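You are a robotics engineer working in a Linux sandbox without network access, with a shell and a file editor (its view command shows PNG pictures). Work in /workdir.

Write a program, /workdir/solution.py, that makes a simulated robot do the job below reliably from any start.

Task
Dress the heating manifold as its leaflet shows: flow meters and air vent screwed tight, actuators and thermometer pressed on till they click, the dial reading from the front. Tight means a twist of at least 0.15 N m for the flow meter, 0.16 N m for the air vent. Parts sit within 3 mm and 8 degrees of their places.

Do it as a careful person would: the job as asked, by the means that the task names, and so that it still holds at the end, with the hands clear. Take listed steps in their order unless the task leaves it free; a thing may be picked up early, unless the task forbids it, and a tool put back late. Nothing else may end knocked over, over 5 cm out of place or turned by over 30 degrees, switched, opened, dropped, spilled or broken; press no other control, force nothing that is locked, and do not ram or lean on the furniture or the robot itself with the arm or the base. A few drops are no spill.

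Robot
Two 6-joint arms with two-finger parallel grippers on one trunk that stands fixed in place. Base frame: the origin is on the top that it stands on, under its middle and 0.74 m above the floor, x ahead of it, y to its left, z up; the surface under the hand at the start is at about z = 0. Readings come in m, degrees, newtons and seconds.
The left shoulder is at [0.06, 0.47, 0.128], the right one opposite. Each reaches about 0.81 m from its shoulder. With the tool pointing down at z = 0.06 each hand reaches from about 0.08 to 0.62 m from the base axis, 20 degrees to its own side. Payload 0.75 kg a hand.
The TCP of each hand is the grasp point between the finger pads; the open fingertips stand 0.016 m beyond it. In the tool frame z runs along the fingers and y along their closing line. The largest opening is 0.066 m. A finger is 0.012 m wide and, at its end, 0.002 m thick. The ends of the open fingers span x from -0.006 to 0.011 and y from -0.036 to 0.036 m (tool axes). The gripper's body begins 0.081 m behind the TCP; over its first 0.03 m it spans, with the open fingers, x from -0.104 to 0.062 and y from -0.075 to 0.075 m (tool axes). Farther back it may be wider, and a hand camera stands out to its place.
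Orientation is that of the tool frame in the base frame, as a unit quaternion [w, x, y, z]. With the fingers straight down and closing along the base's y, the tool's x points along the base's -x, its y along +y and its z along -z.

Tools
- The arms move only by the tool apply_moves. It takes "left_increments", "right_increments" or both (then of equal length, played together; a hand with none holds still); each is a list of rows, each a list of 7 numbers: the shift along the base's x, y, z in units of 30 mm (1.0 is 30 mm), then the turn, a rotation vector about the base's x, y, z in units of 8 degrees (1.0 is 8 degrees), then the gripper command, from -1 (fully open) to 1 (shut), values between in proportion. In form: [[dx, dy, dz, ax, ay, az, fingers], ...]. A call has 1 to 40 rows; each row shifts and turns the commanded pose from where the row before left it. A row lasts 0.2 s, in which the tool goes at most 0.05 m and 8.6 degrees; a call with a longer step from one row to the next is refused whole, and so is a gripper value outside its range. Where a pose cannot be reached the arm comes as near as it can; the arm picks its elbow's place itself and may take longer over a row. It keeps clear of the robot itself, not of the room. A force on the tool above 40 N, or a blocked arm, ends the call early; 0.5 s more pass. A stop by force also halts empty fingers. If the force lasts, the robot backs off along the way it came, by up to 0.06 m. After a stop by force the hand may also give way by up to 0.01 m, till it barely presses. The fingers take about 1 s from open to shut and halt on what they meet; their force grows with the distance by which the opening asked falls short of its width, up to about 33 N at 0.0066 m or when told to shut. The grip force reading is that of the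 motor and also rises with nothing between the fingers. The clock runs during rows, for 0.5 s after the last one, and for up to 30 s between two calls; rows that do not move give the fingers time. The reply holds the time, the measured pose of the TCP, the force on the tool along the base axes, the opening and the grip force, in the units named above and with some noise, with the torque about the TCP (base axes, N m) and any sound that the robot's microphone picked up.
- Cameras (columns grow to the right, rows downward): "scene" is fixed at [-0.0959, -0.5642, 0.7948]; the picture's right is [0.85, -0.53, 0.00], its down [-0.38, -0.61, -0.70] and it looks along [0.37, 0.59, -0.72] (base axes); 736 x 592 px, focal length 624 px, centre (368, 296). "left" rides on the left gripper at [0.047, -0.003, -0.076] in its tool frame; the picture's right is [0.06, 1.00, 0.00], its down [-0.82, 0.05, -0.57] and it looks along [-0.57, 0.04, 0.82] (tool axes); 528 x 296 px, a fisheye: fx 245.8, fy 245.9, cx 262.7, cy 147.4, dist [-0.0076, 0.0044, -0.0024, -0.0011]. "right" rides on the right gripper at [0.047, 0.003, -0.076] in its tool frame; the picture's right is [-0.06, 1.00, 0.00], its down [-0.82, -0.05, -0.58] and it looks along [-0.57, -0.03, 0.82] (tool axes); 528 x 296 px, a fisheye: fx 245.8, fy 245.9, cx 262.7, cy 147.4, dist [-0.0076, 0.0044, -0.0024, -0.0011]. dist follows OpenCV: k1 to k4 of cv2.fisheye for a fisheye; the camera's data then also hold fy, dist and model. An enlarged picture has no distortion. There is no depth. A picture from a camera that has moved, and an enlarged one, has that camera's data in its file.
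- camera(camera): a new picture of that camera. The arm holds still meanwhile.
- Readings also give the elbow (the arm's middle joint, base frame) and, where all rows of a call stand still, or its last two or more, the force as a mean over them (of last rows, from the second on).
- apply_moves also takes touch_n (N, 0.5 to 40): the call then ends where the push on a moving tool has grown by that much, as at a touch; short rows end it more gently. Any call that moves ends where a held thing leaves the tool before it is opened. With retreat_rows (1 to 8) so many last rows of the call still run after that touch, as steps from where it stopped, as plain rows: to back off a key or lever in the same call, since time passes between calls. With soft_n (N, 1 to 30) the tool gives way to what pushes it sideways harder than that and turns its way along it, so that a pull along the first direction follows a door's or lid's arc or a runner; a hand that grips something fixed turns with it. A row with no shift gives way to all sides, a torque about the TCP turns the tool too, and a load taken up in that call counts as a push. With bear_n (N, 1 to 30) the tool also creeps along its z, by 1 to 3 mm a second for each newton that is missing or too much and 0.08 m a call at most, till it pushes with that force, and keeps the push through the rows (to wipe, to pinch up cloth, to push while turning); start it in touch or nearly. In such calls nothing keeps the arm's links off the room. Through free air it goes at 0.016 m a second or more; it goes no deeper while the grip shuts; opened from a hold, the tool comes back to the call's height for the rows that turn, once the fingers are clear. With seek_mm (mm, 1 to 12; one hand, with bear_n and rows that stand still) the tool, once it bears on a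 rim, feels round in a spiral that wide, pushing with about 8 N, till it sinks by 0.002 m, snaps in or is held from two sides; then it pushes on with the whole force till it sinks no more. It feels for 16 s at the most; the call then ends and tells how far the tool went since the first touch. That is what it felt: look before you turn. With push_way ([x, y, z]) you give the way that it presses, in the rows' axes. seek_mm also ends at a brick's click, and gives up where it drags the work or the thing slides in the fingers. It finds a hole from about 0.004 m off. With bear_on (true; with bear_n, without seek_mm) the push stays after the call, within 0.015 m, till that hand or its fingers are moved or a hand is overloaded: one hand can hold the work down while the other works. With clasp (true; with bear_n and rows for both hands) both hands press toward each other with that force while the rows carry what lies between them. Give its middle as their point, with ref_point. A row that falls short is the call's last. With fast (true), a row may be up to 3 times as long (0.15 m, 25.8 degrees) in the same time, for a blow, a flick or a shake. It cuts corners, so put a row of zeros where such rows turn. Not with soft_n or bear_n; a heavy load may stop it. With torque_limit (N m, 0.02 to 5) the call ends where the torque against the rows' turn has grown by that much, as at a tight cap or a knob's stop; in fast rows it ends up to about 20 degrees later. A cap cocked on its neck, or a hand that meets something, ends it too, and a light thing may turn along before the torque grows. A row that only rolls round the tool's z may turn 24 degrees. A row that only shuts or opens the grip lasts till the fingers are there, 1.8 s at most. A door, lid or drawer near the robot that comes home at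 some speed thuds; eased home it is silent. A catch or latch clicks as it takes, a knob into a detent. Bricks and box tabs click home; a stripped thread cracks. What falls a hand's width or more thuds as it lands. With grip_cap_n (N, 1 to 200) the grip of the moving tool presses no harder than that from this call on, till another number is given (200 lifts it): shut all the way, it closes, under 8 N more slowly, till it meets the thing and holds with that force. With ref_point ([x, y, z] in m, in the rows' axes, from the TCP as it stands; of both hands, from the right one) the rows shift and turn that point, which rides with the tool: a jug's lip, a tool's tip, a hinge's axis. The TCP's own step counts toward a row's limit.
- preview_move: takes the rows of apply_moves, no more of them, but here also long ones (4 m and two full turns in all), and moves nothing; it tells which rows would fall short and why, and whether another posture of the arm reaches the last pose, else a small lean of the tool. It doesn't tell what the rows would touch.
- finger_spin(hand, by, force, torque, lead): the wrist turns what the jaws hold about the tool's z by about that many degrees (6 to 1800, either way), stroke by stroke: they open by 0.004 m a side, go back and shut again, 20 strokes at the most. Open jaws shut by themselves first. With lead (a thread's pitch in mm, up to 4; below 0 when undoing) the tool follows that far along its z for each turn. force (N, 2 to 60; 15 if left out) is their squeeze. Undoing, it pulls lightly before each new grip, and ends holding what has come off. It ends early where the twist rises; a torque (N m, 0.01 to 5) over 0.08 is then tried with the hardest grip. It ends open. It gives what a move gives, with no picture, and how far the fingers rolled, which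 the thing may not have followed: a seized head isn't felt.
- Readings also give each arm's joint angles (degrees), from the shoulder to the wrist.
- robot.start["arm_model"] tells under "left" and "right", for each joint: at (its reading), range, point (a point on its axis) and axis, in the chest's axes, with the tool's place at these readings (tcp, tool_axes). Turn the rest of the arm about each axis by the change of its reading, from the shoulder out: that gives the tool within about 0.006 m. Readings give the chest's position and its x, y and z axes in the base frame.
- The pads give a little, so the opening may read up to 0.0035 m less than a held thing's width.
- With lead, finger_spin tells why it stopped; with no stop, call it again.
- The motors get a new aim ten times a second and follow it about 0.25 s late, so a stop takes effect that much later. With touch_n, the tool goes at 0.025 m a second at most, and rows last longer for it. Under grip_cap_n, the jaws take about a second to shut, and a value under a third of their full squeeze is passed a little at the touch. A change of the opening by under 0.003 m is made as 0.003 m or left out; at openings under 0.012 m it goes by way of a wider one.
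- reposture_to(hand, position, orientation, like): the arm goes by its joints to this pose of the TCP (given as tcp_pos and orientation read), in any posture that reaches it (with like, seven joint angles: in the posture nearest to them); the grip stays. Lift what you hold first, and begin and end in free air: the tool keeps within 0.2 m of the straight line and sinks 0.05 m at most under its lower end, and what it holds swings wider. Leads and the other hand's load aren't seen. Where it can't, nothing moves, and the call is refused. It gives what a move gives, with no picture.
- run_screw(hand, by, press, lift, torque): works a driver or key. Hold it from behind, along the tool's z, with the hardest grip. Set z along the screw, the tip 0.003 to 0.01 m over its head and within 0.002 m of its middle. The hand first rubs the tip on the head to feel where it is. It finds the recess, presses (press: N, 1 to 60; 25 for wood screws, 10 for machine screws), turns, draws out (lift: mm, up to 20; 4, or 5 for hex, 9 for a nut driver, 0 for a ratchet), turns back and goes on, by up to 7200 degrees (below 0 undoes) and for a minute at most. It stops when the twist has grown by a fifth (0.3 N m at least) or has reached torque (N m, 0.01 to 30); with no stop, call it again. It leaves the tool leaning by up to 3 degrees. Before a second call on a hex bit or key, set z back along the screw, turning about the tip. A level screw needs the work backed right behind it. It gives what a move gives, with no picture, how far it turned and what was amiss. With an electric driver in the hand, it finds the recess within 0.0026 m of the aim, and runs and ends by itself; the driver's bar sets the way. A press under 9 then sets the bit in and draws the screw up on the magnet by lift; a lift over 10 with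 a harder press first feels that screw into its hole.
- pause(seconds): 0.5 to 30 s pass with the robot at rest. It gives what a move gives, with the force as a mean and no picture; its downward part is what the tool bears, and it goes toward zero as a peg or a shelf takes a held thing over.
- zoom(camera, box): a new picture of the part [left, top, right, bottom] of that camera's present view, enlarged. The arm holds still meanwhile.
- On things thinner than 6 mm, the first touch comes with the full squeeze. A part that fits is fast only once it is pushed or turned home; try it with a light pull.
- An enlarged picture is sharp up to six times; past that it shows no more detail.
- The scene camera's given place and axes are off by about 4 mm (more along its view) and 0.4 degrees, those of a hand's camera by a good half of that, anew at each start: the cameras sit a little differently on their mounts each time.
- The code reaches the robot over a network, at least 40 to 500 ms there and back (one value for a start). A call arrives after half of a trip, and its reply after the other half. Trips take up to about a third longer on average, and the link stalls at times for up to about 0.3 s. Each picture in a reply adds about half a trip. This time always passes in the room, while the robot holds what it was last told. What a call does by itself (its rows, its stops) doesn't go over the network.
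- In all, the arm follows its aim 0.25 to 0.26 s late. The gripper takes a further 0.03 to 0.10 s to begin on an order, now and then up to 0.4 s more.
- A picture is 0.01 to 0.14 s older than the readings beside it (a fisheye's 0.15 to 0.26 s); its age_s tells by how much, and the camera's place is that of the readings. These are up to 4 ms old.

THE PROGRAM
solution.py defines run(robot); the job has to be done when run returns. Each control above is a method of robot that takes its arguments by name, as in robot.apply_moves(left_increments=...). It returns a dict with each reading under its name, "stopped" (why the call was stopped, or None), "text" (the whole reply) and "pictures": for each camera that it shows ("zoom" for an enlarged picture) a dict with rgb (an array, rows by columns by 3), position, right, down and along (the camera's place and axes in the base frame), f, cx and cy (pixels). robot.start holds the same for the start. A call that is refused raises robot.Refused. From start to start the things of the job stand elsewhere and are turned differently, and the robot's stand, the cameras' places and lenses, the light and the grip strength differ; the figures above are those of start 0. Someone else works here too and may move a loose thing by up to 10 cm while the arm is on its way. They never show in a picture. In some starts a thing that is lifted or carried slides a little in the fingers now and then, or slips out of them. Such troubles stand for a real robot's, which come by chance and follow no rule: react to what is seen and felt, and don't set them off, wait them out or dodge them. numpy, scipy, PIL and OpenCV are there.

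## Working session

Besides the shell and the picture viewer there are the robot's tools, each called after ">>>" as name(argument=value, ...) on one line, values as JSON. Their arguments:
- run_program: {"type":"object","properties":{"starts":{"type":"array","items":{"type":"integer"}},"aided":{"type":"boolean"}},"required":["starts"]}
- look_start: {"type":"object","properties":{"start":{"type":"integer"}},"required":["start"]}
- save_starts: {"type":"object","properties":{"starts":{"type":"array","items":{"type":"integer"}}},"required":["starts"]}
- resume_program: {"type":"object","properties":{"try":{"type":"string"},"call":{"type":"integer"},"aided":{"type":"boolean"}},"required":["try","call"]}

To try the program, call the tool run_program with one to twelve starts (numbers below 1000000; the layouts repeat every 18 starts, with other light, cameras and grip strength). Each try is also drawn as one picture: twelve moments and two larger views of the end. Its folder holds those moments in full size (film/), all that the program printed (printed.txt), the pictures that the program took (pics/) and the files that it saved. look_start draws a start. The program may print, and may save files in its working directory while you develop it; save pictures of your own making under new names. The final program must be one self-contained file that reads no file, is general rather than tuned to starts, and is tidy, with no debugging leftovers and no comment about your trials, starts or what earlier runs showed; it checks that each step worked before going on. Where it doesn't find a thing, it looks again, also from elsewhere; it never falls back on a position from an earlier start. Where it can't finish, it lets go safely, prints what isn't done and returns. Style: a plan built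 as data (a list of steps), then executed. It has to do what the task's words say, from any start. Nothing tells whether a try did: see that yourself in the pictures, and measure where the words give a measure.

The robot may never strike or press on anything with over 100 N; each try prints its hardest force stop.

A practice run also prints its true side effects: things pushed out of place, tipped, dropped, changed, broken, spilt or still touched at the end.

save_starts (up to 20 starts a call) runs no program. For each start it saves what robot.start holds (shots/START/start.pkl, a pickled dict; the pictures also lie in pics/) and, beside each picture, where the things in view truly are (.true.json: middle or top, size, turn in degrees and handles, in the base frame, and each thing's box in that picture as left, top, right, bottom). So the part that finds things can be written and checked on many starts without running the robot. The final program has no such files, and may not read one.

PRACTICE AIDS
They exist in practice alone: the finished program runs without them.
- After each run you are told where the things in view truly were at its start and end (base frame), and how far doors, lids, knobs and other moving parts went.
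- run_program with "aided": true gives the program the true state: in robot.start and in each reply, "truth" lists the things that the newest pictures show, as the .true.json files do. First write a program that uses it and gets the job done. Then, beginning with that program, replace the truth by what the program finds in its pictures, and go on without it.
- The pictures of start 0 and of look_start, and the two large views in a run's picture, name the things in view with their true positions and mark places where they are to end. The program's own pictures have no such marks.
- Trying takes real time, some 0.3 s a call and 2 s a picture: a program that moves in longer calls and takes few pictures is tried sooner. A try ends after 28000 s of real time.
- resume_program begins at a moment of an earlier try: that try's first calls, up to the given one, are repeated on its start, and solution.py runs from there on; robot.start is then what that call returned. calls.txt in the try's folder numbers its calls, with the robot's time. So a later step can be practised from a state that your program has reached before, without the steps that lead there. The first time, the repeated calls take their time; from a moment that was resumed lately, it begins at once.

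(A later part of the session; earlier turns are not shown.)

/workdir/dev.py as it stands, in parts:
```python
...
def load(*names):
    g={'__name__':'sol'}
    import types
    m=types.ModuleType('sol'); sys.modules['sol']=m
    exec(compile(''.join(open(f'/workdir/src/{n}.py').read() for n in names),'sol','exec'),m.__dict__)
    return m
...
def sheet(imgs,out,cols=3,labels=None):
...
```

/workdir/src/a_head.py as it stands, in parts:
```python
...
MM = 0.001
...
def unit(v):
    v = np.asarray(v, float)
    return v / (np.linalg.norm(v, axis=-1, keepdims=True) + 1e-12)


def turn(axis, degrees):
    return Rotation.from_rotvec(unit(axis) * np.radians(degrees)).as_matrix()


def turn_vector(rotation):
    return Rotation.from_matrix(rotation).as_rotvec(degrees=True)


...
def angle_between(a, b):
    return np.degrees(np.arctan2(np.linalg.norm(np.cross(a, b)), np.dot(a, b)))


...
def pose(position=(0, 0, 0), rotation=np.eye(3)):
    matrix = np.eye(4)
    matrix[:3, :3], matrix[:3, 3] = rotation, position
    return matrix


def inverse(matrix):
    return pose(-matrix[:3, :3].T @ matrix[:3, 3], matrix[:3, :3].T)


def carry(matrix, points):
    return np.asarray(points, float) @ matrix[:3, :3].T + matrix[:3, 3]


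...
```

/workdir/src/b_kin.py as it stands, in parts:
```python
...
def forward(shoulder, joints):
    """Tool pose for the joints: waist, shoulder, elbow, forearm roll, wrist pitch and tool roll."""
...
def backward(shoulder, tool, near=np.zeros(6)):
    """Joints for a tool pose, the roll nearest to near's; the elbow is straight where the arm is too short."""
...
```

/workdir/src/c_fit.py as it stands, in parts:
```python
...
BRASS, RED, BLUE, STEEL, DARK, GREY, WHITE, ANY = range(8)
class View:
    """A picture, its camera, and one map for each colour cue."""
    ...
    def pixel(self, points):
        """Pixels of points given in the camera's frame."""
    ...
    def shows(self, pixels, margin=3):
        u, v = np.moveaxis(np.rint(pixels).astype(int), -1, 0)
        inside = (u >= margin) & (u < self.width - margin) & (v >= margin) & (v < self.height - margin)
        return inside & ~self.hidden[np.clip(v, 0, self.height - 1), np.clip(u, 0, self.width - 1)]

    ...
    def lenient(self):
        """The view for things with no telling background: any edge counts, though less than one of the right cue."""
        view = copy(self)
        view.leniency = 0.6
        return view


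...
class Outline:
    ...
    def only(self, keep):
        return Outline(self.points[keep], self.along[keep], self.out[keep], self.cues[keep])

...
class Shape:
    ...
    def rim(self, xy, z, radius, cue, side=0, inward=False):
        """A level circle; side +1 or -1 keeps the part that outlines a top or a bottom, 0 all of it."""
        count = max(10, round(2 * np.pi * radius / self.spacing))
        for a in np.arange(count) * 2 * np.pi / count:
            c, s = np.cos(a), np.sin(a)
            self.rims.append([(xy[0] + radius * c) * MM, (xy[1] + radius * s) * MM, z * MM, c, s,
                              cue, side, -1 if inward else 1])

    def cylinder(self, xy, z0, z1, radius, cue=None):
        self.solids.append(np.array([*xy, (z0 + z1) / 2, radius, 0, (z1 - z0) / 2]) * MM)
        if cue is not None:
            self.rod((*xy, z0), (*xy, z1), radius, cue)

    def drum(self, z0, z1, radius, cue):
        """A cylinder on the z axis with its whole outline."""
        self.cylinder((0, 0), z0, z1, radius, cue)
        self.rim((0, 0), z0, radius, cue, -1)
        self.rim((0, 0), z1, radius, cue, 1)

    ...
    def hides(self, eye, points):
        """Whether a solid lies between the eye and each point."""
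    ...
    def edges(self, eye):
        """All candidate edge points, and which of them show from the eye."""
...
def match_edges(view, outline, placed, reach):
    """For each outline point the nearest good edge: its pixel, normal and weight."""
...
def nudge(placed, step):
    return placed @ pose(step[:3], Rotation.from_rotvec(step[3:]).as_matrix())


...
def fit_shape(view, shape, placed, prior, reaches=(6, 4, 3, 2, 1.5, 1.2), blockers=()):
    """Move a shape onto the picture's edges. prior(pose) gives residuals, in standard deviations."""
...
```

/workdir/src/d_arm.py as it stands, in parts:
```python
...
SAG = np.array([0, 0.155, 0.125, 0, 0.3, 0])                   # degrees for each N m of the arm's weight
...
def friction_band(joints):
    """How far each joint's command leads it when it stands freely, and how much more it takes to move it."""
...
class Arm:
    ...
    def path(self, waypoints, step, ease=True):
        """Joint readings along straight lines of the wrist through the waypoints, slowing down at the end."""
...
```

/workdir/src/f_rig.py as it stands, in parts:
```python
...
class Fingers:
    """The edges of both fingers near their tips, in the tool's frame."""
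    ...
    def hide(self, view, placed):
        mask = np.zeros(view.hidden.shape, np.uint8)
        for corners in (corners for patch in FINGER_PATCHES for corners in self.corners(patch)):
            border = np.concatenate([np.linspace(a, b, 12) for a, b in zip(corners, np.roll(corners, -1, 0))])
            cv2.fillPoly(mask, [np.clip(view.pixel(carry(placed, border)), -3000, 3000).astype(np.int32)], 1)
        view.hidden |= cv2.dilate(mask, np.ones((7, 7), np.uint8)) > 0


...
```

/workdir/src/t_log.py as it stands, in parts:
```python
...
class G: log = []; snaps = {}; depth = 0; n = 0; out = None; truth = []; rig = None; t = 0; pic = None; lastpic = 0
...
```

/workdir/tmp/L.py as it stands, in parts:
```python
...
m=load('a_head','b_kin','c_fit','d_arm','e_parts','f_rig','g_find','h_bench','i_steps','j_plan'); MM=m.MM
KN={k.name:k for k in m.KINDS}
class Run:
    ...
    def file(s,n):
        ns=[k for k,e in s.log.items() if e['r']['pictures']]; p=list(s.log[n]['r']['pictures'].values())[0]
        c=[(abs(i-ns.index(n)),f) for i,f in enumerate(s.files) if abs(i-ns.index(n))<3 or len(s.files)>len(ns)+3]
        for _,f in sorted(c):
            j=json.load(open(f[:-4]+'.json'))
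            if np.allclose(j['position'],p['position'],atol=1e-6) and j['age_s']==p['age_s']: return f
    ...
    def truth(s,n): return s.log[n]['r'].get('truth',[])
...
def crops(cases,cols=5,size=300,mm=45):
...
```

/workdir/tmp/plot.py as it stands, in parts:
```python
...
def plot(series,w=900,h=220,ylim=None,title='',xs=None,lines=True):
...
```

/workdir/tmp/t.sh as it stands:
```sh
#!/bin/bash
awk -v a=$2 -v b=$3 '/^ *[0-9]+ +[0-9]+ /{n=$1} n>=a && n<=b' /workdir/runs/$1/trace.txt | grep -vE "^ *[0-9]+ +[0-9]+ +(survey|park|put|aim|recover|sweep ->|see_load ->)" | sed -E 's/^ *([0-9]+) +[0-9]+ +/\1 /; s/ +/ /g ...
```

```bash
cd /workdir/tmp && export OMP_NUM_THREADS=1; cat > band.py <<'E'
from L import *
rows=[]
for s in (0,1,3,4,5,6,7,8,10,13,16,17):
    R=Run(f'027_start{s}'); ns=sorted(R.log)
    st=pickle.load(open(f'/workdir/shots/{s}/start.pkl','rb'))
    sh={a:np.array(st['arm_model'][a]['point'][1])+st['chest position'] for a in('left','right')}
    for n in ns[1:]:
        e=R.log[n]; p=R.log[n-1]
        for a in('left','right'):
            inc=e['kw'].get(a+'_increments')
            if inc is None or e['r']['stopped'] or 'seek_mm' in e['kw'] or 'out of reach' in e['r']['text']: continue
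            inc=np.array(inc)
            if np.abs(inc[:,:6]).max()==0: continue
            cmd=e['state'][a]['command']; js=[m.backward(sh[a],cmd,p['state'][a]['joints'])]
            for row in inc:
                cmd=m.pose(cmd[:3,3]+.03*row[:3],m.Rotation.from_rotvec(8*row[3:6],degrees=True).as_matrix()@cmd[:3,:3]); js.append(m.backward(sh[a],cmd,js[-1]))
            js=np.array(js); j=e['state'][a]['joints']; j0=p['state'][a]['joints']
            d=np.diff(js,axis=0); last=np.zeros(6)
            for k in range(6):
                nz=[x for x in d[:,k] if abs(x)>0.03]
                # length of last monotone run
                run=0
                for x in nz[::-1]:
                    if run==0 or np.sign(x)==np.sign(run): run+=x
                    else: break
                last[k]=run
            rest,drag=m.friction_band(j)
            rows.append(dict(s=s,n=n,a=a,j=j,j0=j0,lead=js[-1]-j,last=last,rest=rest,drag=drag,w=e['state'][a]['width'],shut=inc[-1,6]>0.9,z=e['state'][a]['tool'][2,3],cmd=cmd,sh=sh[a],rows=len(inc)))
pickle.dump(rows,open('band.pkl','wb')); print(len(rows))
E
python3 band.py; cat plot.py | head -30
```

```text
3762
import numpy as np, cv2
COLS=[(255,0,0),(0,160,0),(0,0,255),(200,150,0),(200,0,200),(0,170,170),(0,0,0)]
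def plot(series,w=900,h=220,ylim=None,title='',xs=None,lines=True):
    im=np.full((h,w,3),255,np.uint8)
    al=np.concatenate([np.asarray(s,float) for s in series]); lo,hi=ylim or (np.nanmin(al),np.nanmax(al)); hi+=1e-9
    X=[np.arange(len(s)) if xs is None else np.asarray(xs[k] if np.ndim(xs[0]) else xs,float) for k,s in enumerate(series)]
    x0,x1=min(x.min() for x in X),max(x.max() for x in X)
    fy=lambda y:int(h-14-(y-lo)/(hi-lo)*(h-28)); fx=lambda x:int(40+(x-x0)/(x1-x0+1e-9)*(w-50))
    def ticks(a,b):
        st=10**np.floor(np.log10((b-a)/4)); st*=next(m for m in (1,2,5,10) if (b-a)/st/m<9); return np.arange(np.ceil(a/st)*st,b+1e-9,st)
    for y in ticks(lo,hi): cv2.line(im,(40,fy(y)),(w,fy(y)),(225,225,225)); cv2.putText(im,'%g'%round(y,4),(0,fy(y)+4),0,.38,(0,0,0))
    for x in ticks(x0,x1): cv2.line(im,(fx(x),0),(fx(x),h-12),(235,235,235)); cv2.putText(im,'%g'%round(x,4),(fx(x)-8,h-2),0,.35,(0,0,0))
    for k,s in enumerate(series):
        p=np.array([(fx(x),fy(y)) for x,y in zip(X[k],s) if np.isfinite(y)])
        if lines: cv2.polylines(im,[p],False,COLS[k%7],1,cv2.LINE_AA)
        for q in p: cv2.circle(im,tuple(int(v) for v in q),2,COLS[k%7],-1)
    cv2.putText(im,title,(45,12),0,.45,(0,0,0)); return im
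```

```bash
cd /workdir/tmp && export OMP_NUM_THREADS=1; cat > band2.py <<'E'
from L import *
from plot import plot
rows=pickle.load(open('band.pkl','rb'))
A={k:np.array([r[k] for r in rows]) for k in rows[0]}
free=~(A['shut']&(A['z']<0.15))
ims=[]
for k in range(6):
    up=free&(A['last'][:,k]>2*A['drag'][:,k]+0.6); dn=free&(A['last'][:,k]<-2*A['drag'][:,k]-0.6)
    x=-A['rest'][:,k]/m.SAG[k] if m.SAG[k] else A['j'][:,k]
    res=A['lead'][:,k]-A['rest'][:,k]-np.sign(A['last'][:,k])*A['drag'][:,k]
    ims.append(plot([A['lead'][up,k],A['lead'][dn,k]],w=450,h=300,xs=[x[up],x[dn]],lines=False,title=f'j{k}',ylim=[(-1,1),(-3.5,1),(-1.8,.8),(-1,1),(-1.2,1),(-1,1)][k]))
    print(k,up.sum(),dn.sum(),'res up %.2f %.2f dn %.2f %.2f'%(np.median(res[up]),res[up].std(),np.median(res[dn]),res[dn].std()))
    if k in(0,1,2):
      for a in('left','right'):
        print('  ',a,' '.join('%d:%.2f/%.2f'%(s,np.median(res[up&(A['s']==s)&(A['a']==a)]),np.median(res[dn&(A['s']==s)&(A['a']==a)])) for s in np.unique(A['s'])))
sheet(ims,'o.png',3)
E
python3 band2.py
```

```text
0 522 561 res up -0.04 0.21 dn 0.03 0.19
   left 0:-0.00/0.02 1:0.07/0.05 3:-0.01/-0.02 4:0.14/0.24 5:0.09/0.12 6:-0.02/-0.09 7:-0.03/0.06 8:0.06/0.07 10:0.05/0.09 13:0.00/0.13 16:-0.07/0.02 17:-0.06/0.05
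   right 0:-0.10/0.00 1:0.01/-0.06 3:-0.01/0.01 4:-0.22/-0.11 5:-0.12/0.09 6:-0.10/0.04 7:-0.06/0.04 8:-0.09/0.05 10:-0.22/0.10 13:-0.12/0.03 16:-0.11/0.09 17:-0.09/-0.02
1 872 416 res up 0.01 0.28 dn 0.01 0.37
   left 0:0.02/0.12 1:0.03/-0.04 3:0.09/0.10 4:0.10/0.02 5:-0.04/-0.13 6:0.13/-0.06 7:-0.02/0.00 8:-0.05/-0.12 10:0.04/0.27 13:-0.04/-0.09 16:-0.08/0.00 17:-0.01/0.01
   right 0:-0.00/0.06 1:-0.02/0.02 3:0.03/-0.03 4:0.11/-0.06 5:-0.03/-0.09 6:0.03/0.01 7:0.06/0.11 8:0.13/0.06 10:-0.12/0.04 13:-0.13/0.05 16:0.02/-0.03 17:0.10/0.06
2 1023 553 res up 0.02 0.44 dn -0.08 0.63
   left 0:-0.07/-0.05 1:0.05/-0.36 3:0.09/-0.11 4:0.23/0.17 5:0.22/-0.00 6:0.09/-0.73 7:0.27/0.14 8:-0.01/-0.01 10:-0.28/-0.29 13:0.14/0.18 16:0.01/0.07 17:0.00/0.03
   right 0:0.02/0.11 1:-0.01/-0.11 3:0.09/-0.27 4:0.02/-0.13 5:-0.03/0.04 6:-0.08/-0.10 7:-0.11/-0.26 8:-0.12/-0.34 10:0.07/-0.17 13:0.08/-0.09 16:0.15/-0.02 17:-0.18/-0.09
3 296 207 res up -0.02 0.23 dn 0.00 0.23
4 563 1083 res up 0.04 0.41 dn -0.04 0.34
5 533 751 res up -0.02 0.28 dn 0.01 0.27
```

View /workdir/tmp/o.png

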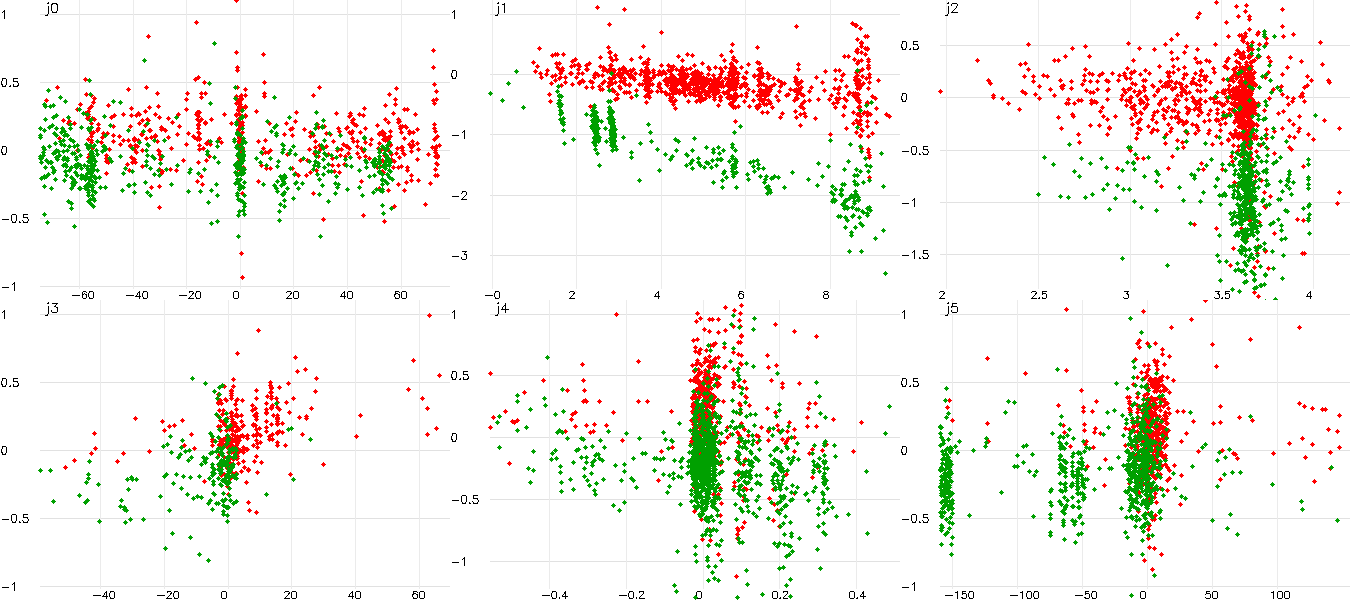

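```bash
cd /workdir/tmp && export OMP_NUM_THREADS=1; cat > band3.py <<'E'
from L import *
rows=pickle.load(open('band.pkl','rb'))
out=[]
for r in rows:
    if r['shut'] and r['z']<0.15: continue
    moved=(np.abs(r['j']-r['j0'])>0.15)&(np.sign(r['j']-r['j0'])==np.sign(r['last']))
    if not (moved[1] and moved[2] and moved[4]): continue
    want=r['j']+r['rest']+np.sign(r['last'])*r['drag']; got=r['j']+r['lead']
    a,b=m.forward(r['sh'],want),m.forward(r['sh'],got)
    d=(b-a)[:3,3]*1000; w=m.turn(m.UP,r['j'][0]); rv=m.turn_vector(b[:3,:3]@a[:3,:3].T)@w
    out.append((r['s'],r['a']=='left',r['n'],r['j'][2],*(d@w),*rv,moved[0],r['rows'],np.abs(r['j']-r['j0'])[[1,2,4]].max()))
O=np.array(out); np.set_printoptions(precision=2)
rs=lambda x:1.48*np.median(np.abs(x-np.median(x,0)),0)
for lo,hi in((20,40),(40,55),(55,75),(75,100),(100,170)):
    k=(O[:,3]>lo)&(O[:,3]<=hi); print(lo,hi,k.sum(),'med',np.median(O[k,4:10],0),'sd',rs(O[k,4:10]))
for lo,hi in((0,1),(1,3),(3,10),(10,200)):
    k=(O[:,12]>lo)&(O[:,12]<=hi); print('size',lo,hi,k.sum(),'med',np.median(O[k,4:10],0),'sd',rs(O[k,4:10]))
for lag in((1,1),(2,3),(4,8),(9,30)):
    P=[(O[i,4:10],O[j,4:10]) for i in range(len(O)) for j in range(i+1,min(len(O),i+20)) if O[i,0]==O[j,0] and O[i,1]==O[j,1] and lag[0]<=O[j,2]-O[i,2]<=lag[1]]
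    P=np.clip(np.array(P),-4,4); print(lag,len(P),np.array([np.corrcoef(P[:,0,k],P[:,1,k])[0,1] for k in range(6)]))
E
python3 band3.py
```

```text
20 40 59 med [ 0.22 -0.01 -0.27  0.06  0.02 -0.01] sd [1.11 1.06 1.29 0.23 0.18 0.19]
40 55 165 med [ 0.15 -0.03 -0.08  0.04 -0.    0.04] sd [0.78 1.1  1.1  0.18 0.21 0.19]
55 75 172 med [ 0.16  0.07 -0.23  0.01  0.03  0.05] sd [0.75 1.12 0.9  0.17 0.16 0.18]
75 100 213 med [ 0.09 -0.13  0.06  0.03 -0.01 -0.02] sd [0.84 0.86 0.9  0.18 0.17 0.18]
100 170 532 med [ 0.02  0.01  0.1  -0.01 -0.05 -0.  ] sd [0.72 0.8  0.73 0.17 0.16 0.2 ]
size 0 1 37 med [ 0.12 -0.04 -0.33  0.05  0.02  0.07] sd [0.79 0.75 0.93 0.12 0.16 0.22]
size 1 3 77 med [-0.04 -0.    0.24  0.02 -0.05 -0.01] sd [1.14 0.95 0.91 0.18 0.22 0.18]
size 3 10 553 med [ 0.11 -0.05 -0.07  0.02 -0.04  0.01] sd [0.69 0.88 0.87 0.19 0.17 0.21]
size 10 200 474 med [ 0.04  0.02  0.07 -0.   -0.    0.  ] sd [0.83 1.   0.87 0.17 0.16 0.19]
(1, 1) 133 [0.35 0.19 0.21 0.2  0.43 0.32]
(2, 3) 309 [0.26 0.14 0.35 0.19 0.14 0.27]
(4, 8) 728 [0.36 0.24 0.32 0.19 0.15 0.2 ]
(9, 30) 2862 [0.24 0.11 0.18 0.1  0.07 0.19]
```

```bash
cd /workdir/tmp && export OMP_NUM_THREADS=1; for s in 0 1 3 4 5 6 7 8 10 13 16 17; do echo "S$s: "$(awk '/plan_move ->/{l=$6; arm=$4} /===== set in/{k=$7} /since the first touch/{sk="SEEK"} /lower ->/{if(k=="flow"||k=="air"||k==""){gsub(/[\[\]]/," "); printf "%s%s@%s %s(%s %s %s)%s; ", substr(k,1,1),l,$1,substr($5,1,1),$7,$8,$9,sk}; sk=""}' ../runs/027_start$s/trace.txt); done
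```

```text
S0: flean@56 T(0.1 0.2 -0.2); flean@112 T(0.5 1. -3.); flean@171 T(-1.1 -0.6 -1.); alean@232 T(-1.3 -1.3 -0.1)SEEK;
S1: flean@55 T(1. 1.1 -3.5); flean@107 T(0.3 0.3 -2.5); flean@161 T(-0.1 0.1 -2.1); alean@206 T(0.3 -0.3 0.9);
S3: flean@60 T(-0.7 -0.2 0.1); flean@82 T(0.4 -0.2 0.1); flean@107 T(-0.6 -0.1 0.2); flean@127 T(-0. 0.3 0.1); flean@152 T(7.7 -0.9 -0.4)SEEK; flean@175 T(7.6 3.6 -0.3)SEEK; flean@193 T(0.3 0.6 1.1); alean@263 T(-0.9 -0.5 0.7);
S4: flean@60 T(-0.3 -0.7 1.); flean@116 T(0.2 -0.1 -0.8); flean@218 T(0.1 0.1 -0.8); alean@270 T(0. -0.3 1.3);
S5: flean@67 T(-0.4 0.1 -1.3); flean@116 T(0. 0.3 -2.2); flean@165 F(2.2 1.8 15.8)SEEK; flean@181 T(0.4 0.1 -1.8); alean@228 T(0.2 0.4 0.5);
S6: flean@72 T(0.4 -0.3 -1.7); flean@153 T(0.2 0. -1.7); flean@210 T(-0.1 0.4 -2.3); alean@284 T(0.2 0. 1.2);
S7: flean@63 T(-0.1 -2.6 2.2); flean@88 F(4.9 -10. 3.)SEEK; flean@96 T(-0. 0.6 -2.5); flean@183 T(-0.3 -0.2 -1.2); alean@445 T(-0.4 -0.3 1.);
S8: flean@63 T(0.3 0.7 -0.1); flean@127 T(-0.4 -0.5 -1.); flean@213 T(-0.1 -0.1 -1.2); alean@269 T(-0.2 -0.4 1.2);
S10: flean@68 T(0.3 0.3 -2.3); flean@118 T(0.3 -0.1 -1.3); flean@166 T(0.2 0.2 -1.6); alean@216 T(-0.1 0.1 0.8);
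S13: flean@61 T(-0. 0.3 -1.6); flean@111 T(0. 0.3 -1.3); flean@165 T(0.1 0.3 -1.5); alean@217 T(-0.1 -0.1 0.6);
S16: flean@59 T(0.1 0. -0.6); flean@123 F(6.2 3.1 3.)SEEK; flean@144 T(-0.9 -0.8 0.6); flean@166 T(-0.2 0.3 -1.5); alean@341 T(0.3 -0. 1.2);
S17: flean@102 T(-0.7 -0.1 -0.3); flean@162 T(-1.2 -0.8 1.); flean@260 T(-0.3 0. -1.8); alean@312 T(-0.1 -0.1 1.2);
```

```bash
cd /workdir/tmp && export OMP_NUM_THREADS=1; python3 -c "
from L import *
R=Run('027_start1'); print([n for n,e in R.log.items() if any('flow' in f['kind'] and 'guesses' in f for f in e.get('fits',[]))])
R=Run('027_start7'); print([n for n,e in R.log.items() if any('flow' in f['kind'] and 'guesses' in f for f in e.get('fits',[]))])
"; ./t.sh 027_start7 44 68; ./t.sh 027_start3 118 132
```

```text
[43, 49, 59, 63, 85, 92, 101, 103, 111, 114, 143, 149, 156, 165, 168, 192]
[49, 55, 57, 67, 74, 80, 90, 100, 104, 140, 164, 171, 177, 179, 187, 190, 223, 252]
46 observe -> 
 <flow meter [399.7 -348.2 43.3] tilt 1 sup 0.90 ev 154 err [4.6 1.7 1.8] tt 0>
46 plan_move -> right lean 16 to ([399.5 34. 95.6]/0, 0.006, flow meter 1)
46 take (right, <flow meter [399.7 -348.2 43.3] tilt 1 sup 0.90 ev 154 err [4.6 1.7 1.8] tt 0>, [0.6 0.2 36.7]/164)
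49 fit <flow meter [401.1 -347.4 39.9] tilt 1 sup 0.75 ev 95 err [6. 2.6 -1.6] tt 0> moved [1.4 0.7 -3.4]
52 shut_on -> 24.4 [400.6 -347.6 48.5]/163
55 fit <flow meter [398.3 34.8 153.7] tilt 2 sup 0.71 ev 58 err [1.1 3.6 -4.8] tt 0> moved [0.6 0.8 -2.2]
55 learn -> sup 0.75 n 315 err [1.1 1.6 0. ] 1.1
57 fit <flow meter [398.3 32.1 141.2] tilt 0 sup 0.73 ev 64 err [1.3 3.1 -4.3] tt 2> moved [0.1 0.2 -0.2]
57 learn -> sup 0.81 n 267 err [1.1 1.7 0. ] 1.0
63 lower -> True off [-0.1 -2.6 2.2] F [9.3 11.9 16.1]
67 learn -> sup 0.77 n 440 err [1.2 1.9 0. ] 0.1
67 fit <flow meter [399.5 34.3 122.7] tilt 0 sup 0.00 ev 0 err [-8.5 -34.7 22.2] tt 91> moved [0. 0. -0.]
67 SETBACK in see_mounted the flow meter 1 isn't in its place
118 shut_on -> 24.6 [398.6 -227.7 49.3]/156
121 fit <flow meter [323.5 92.4 155. ] tilt 0 sup 0.73 ev 65 err [2.5 3.4 -0.5] tt 1> moved [-0. 0.2 0. ]
121 learn -> sup 0.76 n 411 err [2.1 4.4 0. ] 0.3
123 fit <flow meter [323. 91.3 140.1] tilt 1 sup 0.71 ev 60 err [2. 3.4 -0.4] tt 1> moved [-0. -0. 0.1]
123 learn -> sup 0.75 n 385 err [2.1 4.1 0. ] 0.3
127 lower -> True off [-0. 0.3 0.1] F [3.9 10.6 12.8]
131 learn -> sup 0.79 n 448 err [2.3 4.1 0. ] 0.5
131 fit <flow meter [320.9 87. 122.1] tilt 2 sup 0.65 ev 53 err [-0. 0.2 -0.4] tt 0> moved [-2.2 -3.9 -0.5]
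131 SETBACK in see_mounted the flow meter 2 isn't in its place
```

```bash
cd /workdir/tmp && export OMP_NUM_THREADS=1; python3 -c "
from L import *
crops([('027_start1',43,'flow'),('027_start1',49,'flow'),('027_start1',59,'flow'),('027_start1',92,'flow'),('027_start7',49,'flow'),('027_start7',57,'flow'),('027_start3',54,'flow'),('027_start3',131,'flow')],4,340,42)"
```

```text
(no output)
```

View /workdir/tmp/o.png

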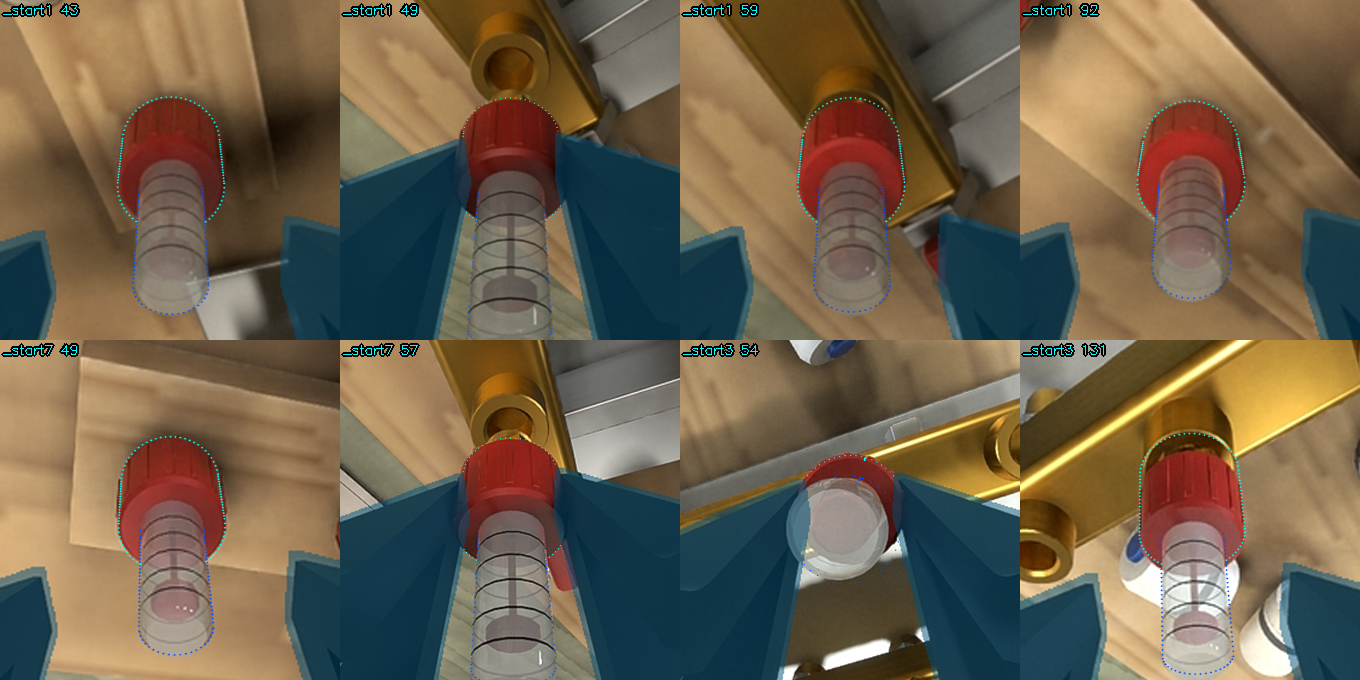

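```bash
cd /workdir/tmp && export OMP_NUM_THREADS=1; ./t.sh 027_start4 425 503 | cut -c1-140; python3 -c "
from L import *
crops([('027_start3',432,'actu'),('027_start4',441,'actu'),('027_start4',501,'actu'),('027_start13',384,'actu'),('027_start5',404,'actu'),('027_start7',621,'actu'),('027_start10',341,'actu'),('027_start4',478,'actu')],4,340,50)"
```

```text
427 observe -> 
 <actuator [373.3 260.7 32.6] tilt 92 sup 0.78 ev 211 err [-2.7 1.7 2.6] tt 90>
427 plan_move -> left lean 90 to ([386.4 275.6 30. ]/90, 0, None)
427 take (left, <actuator [373.3 260.7 32.6] tilt 92 sup 0.78 ev 211 err [-2.7 1.7 2.6] tt 90>, [-10. 0. 23.5]/90)
430 fit <actuator [373.7 260.9 32.4] tilt 90 sup 0.68 ev 164 err [-2.3 1.9 2.4] tt 90> moved [0.4 0.2 -0.1]
438 shut_on -> 40.4 [372.9 262.8 43.8]/180
441 fit <actuator [360.5 272.5 43.9] tilt 90 sup 0.00 ev 0 err [-2.5 1.5 2.9] tt 90> moved [0. 0. -0.]
441 SETBACK in see_load the actuator doesn't show between the fingers
449 lower -> True off [-1.2 1.5 -0.3] F [0.2 -1.2 9.8]
454 observe -> 
 <actuator [388.7 407.4 35.5] tilt 91 sup 0.78 ev 208 err [-3.3 1.4 5.5] tt 91>
454 plan_move -> left lean 48 to ([300.3 365.3 9. ]/0, 0, None)
454 take (left, <actuator [388.7 407.4 35.5] tilt 91 sup 0.78 ev 208 err [-3.3 1.4 5.5] tt 91>, [-9.8 0. 31.8]/132)
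457 fit <actuator [390.4 407.8 32. ] tilt 91 sup 0.89 ev 361 err [-1.6 1.8 2. ] tt 91> moved [1.8 0.5 -3.5]
460 shut_on -> 40.3 [392.7 412.2 41.2]/137
462 !! heard: thud | stopped in row 6 (left hand): the held thing left the tool
463 SETBACK in go the left arm was stopped: stopped in row 6 (left hand): the held thing left the tool; the commanded pose is now the measur
469 observe -> 
 <actuator [371.4 262. 32.5] tilt 92 sup 0.77 ev 205 err [-2.6 2. 2.5] tt 91>
469 plan_move -> left lean 90 to ([386.4 275.6 30. ]/90, 0, None)
469 take (left, <actuator [371.4 262. 32.5] tilt 92 sup 0.77 ev 205 err [-2.6 2. 2.5] tt 91>, [-10. 0. 23.5]/90)
472 fit <actuator [371.9 262. 32.4] tilt 91 sup 0.67 ev 154 err [-2.1 2. 2.4] tt 91> moved [0.5 -0. -0.1]
475 shut_on -> 40.3 [372. 265.9 42.4]/179
478 fit <actuator [359.6 275.1 43.6] tilt 90 sup 0.00 ev 0 err [-2.4 1.1 2.6] tt 90> moved [-0. 0. -0.]
478 SETBACK in see_load the actuator doesn't show between the fingers
485 lower -> True off [0.5 0.5 3.5] F [-3.7 3.9 16.2]
487 ===== FAILED real 216 s cpu 15 s
487 ===== set in the actuator 1
490 observe -> 
 <actuator [371.9 262.4 32.7] tilt 91 sup 0.78 ev 212 err [-3.1 1.4 2.7] tt 91>
490 plan_move -> left lean 90 to ([386.4 275.6 30. ]/90, 0, None)
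490 take (left, <actuator [371.9 262.4 32.7] tilt 91 sup 0.78 ev 212 err [-3.1 1.4 2.7] tt 91>, [-10. 0. 23.5]/90)
493 fit <actuator [372.4 262.8 32.1] tilt 91 sup 0.69 ev 176 err [-2.6 1.8 2.1] tt 91> moved [0.5 0.4 -0.6]
498 shut_on -> 40.3 [372. 266.4 41.7]/180
501 fit <actuator [359.3 276. 41.9] tilt 90 sup 0.00 ev 0 err [-1.7 2. 2.9] tt 90> moved [0. 0. -0.]
501 SETBACK in see_load the actuator doesn't show between the fingers
```

View /workdir/tmp/o.png

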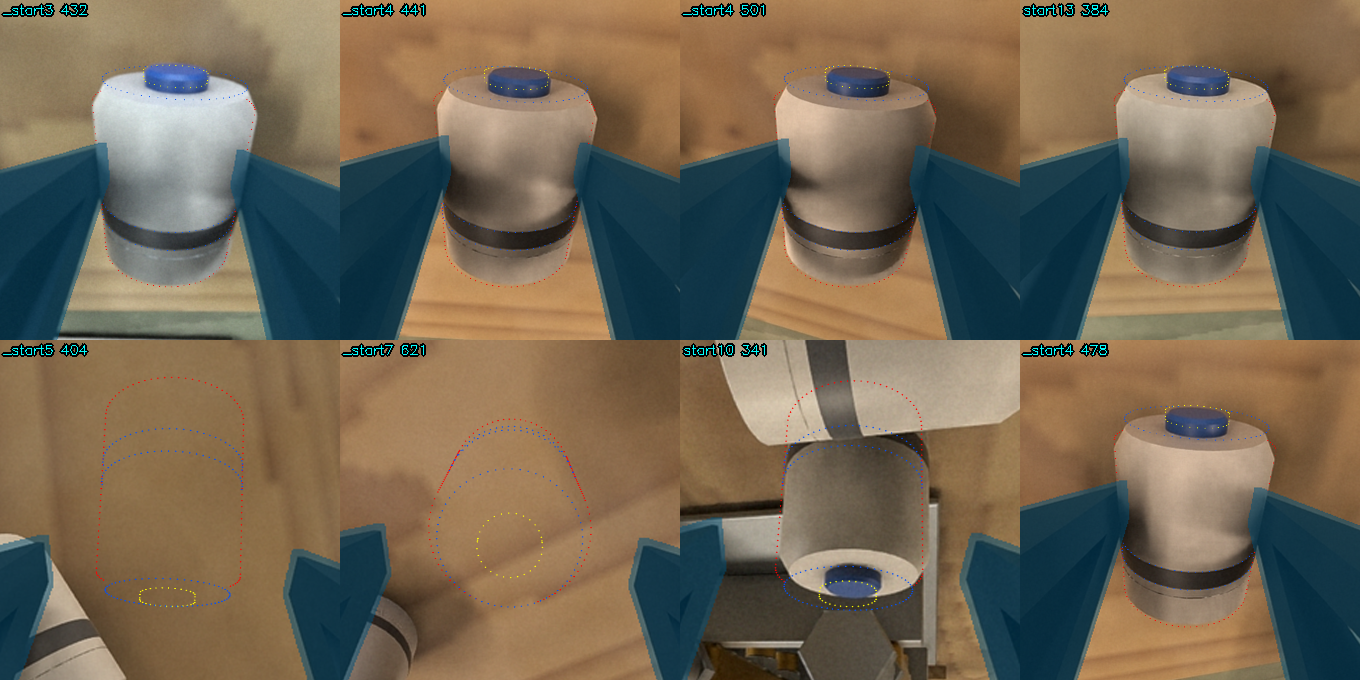

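```bash
cd /workdir/tmp && export OMP_NUM_THREADS=1; cat > cases.py <<'E'
from L import *
out=[]
for d in [os.path.basename(p) for p in sorted(glob.glob('/workdir/runs/027_*'))+glob.glob('/workdir/runs/026_*')]:
    R=Run(d); R.dir='/workdir/runs/'+d
    for n,e in R.log.items():
        for f in e.get('fits',[]):
            if 'guesses' not in f: continue
            span,doubt,*ax=f['args']; mode='hand' if ax else 'rest' if doubt[0]>10 else 'port'; K=KN[f['kind']]
            ts=[t for t in R.truth(n) if t['name']==K.name]; c=m.carry(f['guesses'][0],m.UP*K.height/2)
            t=min(ts,key=lambda t:np.linalg.norm(c-t['centre'])) if ts else None
            M=[q for q in R.truth(n) if q['name']=='heating manifold']
            offs=[(abs(k-n),np.array([*(x['manifold'][:2,3]-q['centre'][:2]),0])) for k,x in R.log.items() if k>30 and abs(k-n)<40 for q in x['r'].get('truth',[]) if q['name']=='heating manifold']
            out.append(dict(d=d,n=n,f=f,mode=mode,kind=K.name,truth=t,off=min(offs,key=lambda o:o[0])[1] if offs else np.zeros(3),file=R.file(n),pic=list(e['r']['pictures'].values())[0],state=e['state'][e['kw']['camera']]))
pickle.dump(out,open('cases.pkl','wb'))
import collections; print(collections.Counter((c['kind'],c['mode']) for c in out))
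E
python3 cases.py; cat >> L.py <<'E'
def cview(c):
    p=dict(c['pic']); p['rgb']=np.array(Image.open(c['file']).convert('RGB')); v=m.View(p); t=c['state']; v.pose=c['f']['eye']; v.tool=t['tool']
    m.Fingers(t['width']).hide(v,m.inverse(t['camera'])@t['tool']); return v
def cblock(c): return [(m.MANIFOLD if k=='manifold' else KN[k].shape,w) for k,w in c['f']['blockers']]
def cases(kind): return [c for c in pickle.load(open('/workdir/tmp/cases.pkl','rb')) if kind in c['kind']]
E
cat > big.py <<'E'
from L import *
ims=[]
for d,n,k in (('027_start1',49,'flow'),('027_start1',103,'flow'),('027_start4',457,'actu')):
    c=[c for c in cases(k) if c['d']==d and c['n']==n][0]; v=cview(c); K=KN[c['kind']]; P=m.inverse(v.pose)@c['f']['pose']
    im=cv2.resize(v.rgb,None,fx=3,fy=3,interpolation=cv2.INTER_CUBIC)
    eye=m.inverse(P)[:3,3]; toward=m.unit(eye*[1,1,0]); r=7.5 if k=='flow' else 20.55
    for z in (range(35,72,5) if k=='flow' else range(0,55,5)):
        p=(v.pixel(m.carry(P,(toward*r+m.UP*z)*MM))+.5)*3; cv2.circle(im,tuple(int(x) for x in p),2,(0,255,0),-1); cv2.putText(im,str(z),(int(p[0])+6,int(p[1])+4),0,.5,(0,255,0))
    p=v.pixel(m.carry(P,m.UP*K.height*.55))*3; x=int(np.clip(p[0]-225,0,1584-450)); y=int(np.clip(p[1]-400,0,1584-800)); ims.append(im[y:y+800,x:x+450])
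sheet(ims,'o.png',3)
E
python3 big.py
```

```text
Counter({('flow meter', 'port'): 119, ('flow meter', 'hand'): 100, ('actuator', 'hand'): 65, ('actuator', 'rest'): 58, ('adapter ring', 'hand'): 57, ('flow meter', 'rest'): 47, ('adapter ring', 'rest'): 41, ('air vent', 'port'): 39, ('adapter ring', 'port'): 39, ('dial thermometer', 'hand'): 32, ('actuator', 'port'): 30, ('dial thermometer', 'rest'): 24, ('air vent', 'hand'): 20, ('air vent', 'rest'): 16, ('dial thermometer', 'port'): 1})
```

View /workdir/tmp/o.png

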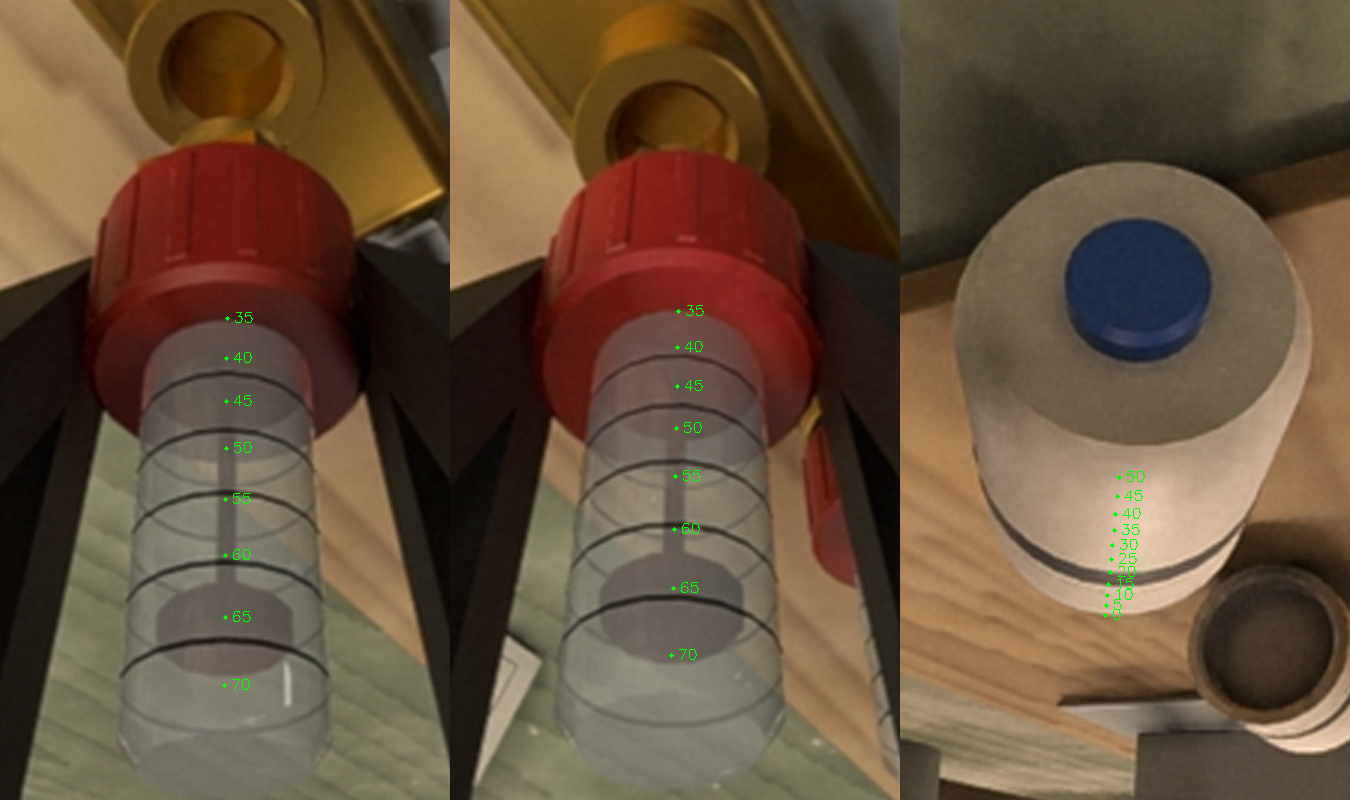

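```bash
cd /workdir/tmp && export OMP_NUM_THREADS=1; cat > shp.py <<'E'
from L import *
from multiprocessing import Pool
import dataclasses
S=m.Shape; RED,ANY,DARK,WHITE,BLUE,BRASS,GREY,STEEL=m.RED,m.ANY,m.DARK,m.WHITE,m.BLUE,m.BRASS,m.GREY,m.STEEL
def flow(p):
    s=S(1.2); s.cylinder((0,0),0,15,6.5); s.drum(p['z0'],p['z1'],p['r'],RED); s.cylinder((0,0),p['z1'],p['zt'],p['rt'],ANY); s.rim((0,0),p['zt'],p['rt'],ANY,1)
    s.rim((0,0),p['zf'],p['rt'],RED,-1,inward=True)
    for i in range(5):
        s.rim((0,0),p['g0']+6*i-p['gw'],p['rg'],DARK,-1); s.rim((0,0),p['g0']+6*i+p['gw'],p['rg'],DARK,-1,inward=True)
    return s
def actu(p):
    s=S(1.8); s.drum(p['z0'],p['z1'],p['r'],WHITE); s.cylinder((0,0),p['z1'],p['z2'],p['r2']); s.drum(p['z2'],p['z3'],p['r3'],BLUE)
    s.rim((0,0),p['b0'],p['r']+.05,DARK,-1 if 0 else 0); s.rim((0,0),p['b1'],p['r']+.05,ANY)
    s.rims=[[*r[:5],ANY,*r[6:]] if r[5]==DARK else r for r in s.rims]
    s.rim((0,0),p['z2'],p['r2'],ANY); s.rim((0,0),p['z0'],p['rb'],ANY); return s
def vent(p):
    s=S(1.5); s.cylinder((0,0),0,20,6.5); s.drum(p['z0'],p['z1'],p['r'],BRASS); s.cylinder((0,0),p['z1'],p['z2'],p['r2']); s.rim((0,0),p['z2'],p['r2'],ANY); s.drum(p['z2'],p['z3'],p['r3'],GREY); return s
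def ring(p):
    s=S(1.5,bore=p['rb']); s.drum(p['z0'],p['z1'],p['r'],GREY); s.cylinder((0,0),p['z1'],p['z2'],p['r2']); s.rim((0,0),p['z2'],p['r2'],WHITE,-1)
    s.rim((0,0),p['z2'],p['rb'],DARK,1); s.rim((0,0),p['z2'],p['rb'],GREY,-1,inward=True); s.rim((0,0),p['z0'],p['rb'],GREY,1,inward=True); return s
P0=dict(flow=dict(z0=15,z1=35,r=12.65,zt=69,rt=7.5,zf=35,g0=41,gw=.25,rg=7.55),actu=dict(z0=0,z1=47,r=20.55,z2=51,r2=17.8,z3=54,r3=7.9,b0=14,b1=20,rb=16.5),
 vent=dict(z0=20,z1=53,r=16.6,z2=56,r2=14.9,z3=64,r3=4.5),ring=dict(z0=0,z1=9,r=19.3,z2=15,r2=16.35,rb=13.9))
name=sys.argv[1]; F=globals()[name]; p=dict(P0[name]); keys=list(p)
for a in sys.argv[2:]: k,x=a.split('='); p[k]=float(x)
C=[c for c in cases(name) if c['truth']]; K=KN[C[0]['kind']]
C=[c for c in C if np.linalg.norm(m.carry(c['f']['pose'],m.UP*K.height/2)-c['truth']['centre']-c['off'])<5*MM and abs(m.angle_between(c['f']['pose'][:3,2],m.UP)-c['truth']['tilt'])<6]
C=C[::max(1,len(C)//70)]; V=[cview(c) for c in C]; print(len(C),'views')
def one(a):
    i,p,P=a; c=C[i]; v=V[i].lenient(); s=F(p); eye=m.inverse(v.pose); bl=[(x,eye@w) for x,w in cblock(c)]; t=c['truth']; G=c['f']['pose']
    def prior(at):
        W=v.pose@at; d=(m.carry(W,m.UP*K.height/2)-t['centre']-c['off'])/MM
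        ax=(W[:3,2]-m.UP)[:2]*57.3/(1.2+t['tilt']) if t['tilt']<5 else (W[:3,2]-G[:3,2])[:2]*57.3/4
        return np.array([*d[:2]/2,d[2]/(1 if c['mode']!='rest' else 1.5),*ax,m.turn_vector(G[:3,:3].T@W[:3,:3])[2]])
    fit=m.fit_shape(v,s,eye@P,prior,(4,3,2,1.5,1.2,1.2),bl); at=fit.placed
    e=m.inverse(at)[:3,3]; o,sh=s.edges(e); pts=m.carry(at,o.points); sh&=v.shows(v.pixel(pts))
    for x,w in bl: sh&=~x.hides(m.inverse(w)[:3,3],m.carry(m.inverse(w),pts))
    o=o.only(sh); found,nor,w=m.match_edges(v,o,at,2.0)
    res=lambda at,pts:np.sum((v.pixel(m.carry(at,pts))-found)*nor,1); r=res(at,o.points); w=w/(1+(r/.8)**2)
    Jp=[]
    for k in keys:
        o2=F({**p,k:p[k]+1e-4}).edges(e)[0]; Jp.append((res(at,o2.points[sh])-r)/1e-4 if len(o2.points)==len(sh) else 0*r)
    Jp=np.array(Jp).T; B=np.eye(6)*1e-5; Jx=np.column_stack([(res(m.nudge(at,d),o.points)-r)/1e-5 for d in B]); q=prior(at); Q=np.column_stack([(prior(m.nudge(at,d))-q)/1e-5 for d in B])
    Hxx=Jx.T@(w[:,None]*Jx)+Q.T@Q+np.eye(6); Hxp=Jx.T@(w[:,None]*Jp); gx=Jx.T@(w*r)+Q.T@q
    return Jp.T@(w[:,None]*Jp)-Hxp.T@np.linalg.solve(Hxx,Hxp), Jp.T@(w*r)-Hxp.T@np.linalg.solve(Hxx,gx), v.pose@at, fit.support, q[2]
poses=[c['f']['pose'] for c in C]
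with Pool(2) as pool:
    for it in range(7):
        out=pool.map(one,[(i,p,P) for i,P in enumerate(poses)]); poses=[o[2] for o in out]
        H=sum(o[0] for o in out)+np.eye(len(keys))*4; d=-np.linalg.solve(H,sum(o[1] for o in out))
        if it in(0,3,6): print('sup %.3f dz %.2f+-%.2f'%(np.mean([o[3] for o in out]),np.mean([o[4] for o in out]),np.std([o[4] for o in out])),' '.join('%s=%.2f'%(k,p[k]) for k in keys))
        p={k:p[k]+np.clip(x*1.3,-.6,.6) for k,x in zip(keys,d)}
E
for k in flow actu vent ring; do python3 shp.py $k; done
```

```text
87 views
sup 0.767 dz -0.68+-0.48 z0=15.00 z1=35.00 r=12.65 zt=69.00 rt=7.50 zf=35.00 g0=41.00 gw=0.25 rg=7.55
sup 0.800 dz -0.28+-0.36 z0=15.41 z1=33.20 r=13.09 zt=67.47 rt=7.47 zf=33.22 g0=39.62 gw=0.23 rg=7.57
sup 0.814 dz -0.01+-0.34 z0=15.12 z1=31.48 r=13.13 zt=67.04 rt=7.50 zf=32.96 g0=39.32 gw=0.23 rg=7.59
75 views
sup 0.844 dz -0.08+-0.62 z0=0.00 z1=47.00 r=20.55 z2=51.00 r2=17.80 z3=54.00 r3=7.90 b0=14.00 b1=20.00 rb=16.50
sup 0.908 dz -0.10+-0.60 z0=0.08 z1=45.45 r=21.09 z2=49.99 r2=18.03 z3=53.09 r3=7.92 b0=13.74 b1=19.63 rb=16.76
sup 0.910 dz -0.06+-0.58 z0=0.02 z1=44.93 r=21.11 z2=49.95 r2=18.05 z3=53.05 r3=7.93 b0=13.69 b1=19.58 rb=16.77
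72 views
sup 0.837 dz 0.51+-0.47 z0=20.00 z1=53.00 r=16.60 z2=56.00 r2=14.90 z3=64.00 r3=4.50
sup 0.884 dz -0.01+-0.42 z0=20.99 z1=52.51 r=17.00 z2=56.19 r2=14.98 z3=64.22 r3=4.34
sup 0.884 dz -0.02+-0.42 z0=21.09 z1=52.55 r=17.00 z2=56.25 r2=14.97 z3=64.28 r3=4.33
135 views
sup 0.839 dz 0.09+-0.56 z0=0.00 z1=9.00 r=19.30 z2=15.00 r2=16.35 rb=13.90
sup 0.900 dz 0.01+-0.59 z0=1.01 z1=8.05 r=19.57 z2=14.97 r2=16.17 rb=13.90
sup 0.895 dz 0.01+-0.59 z0=1.00 z1=8.06 r=19.57 z2=14.95 r2=16.13 rb=13.90
```

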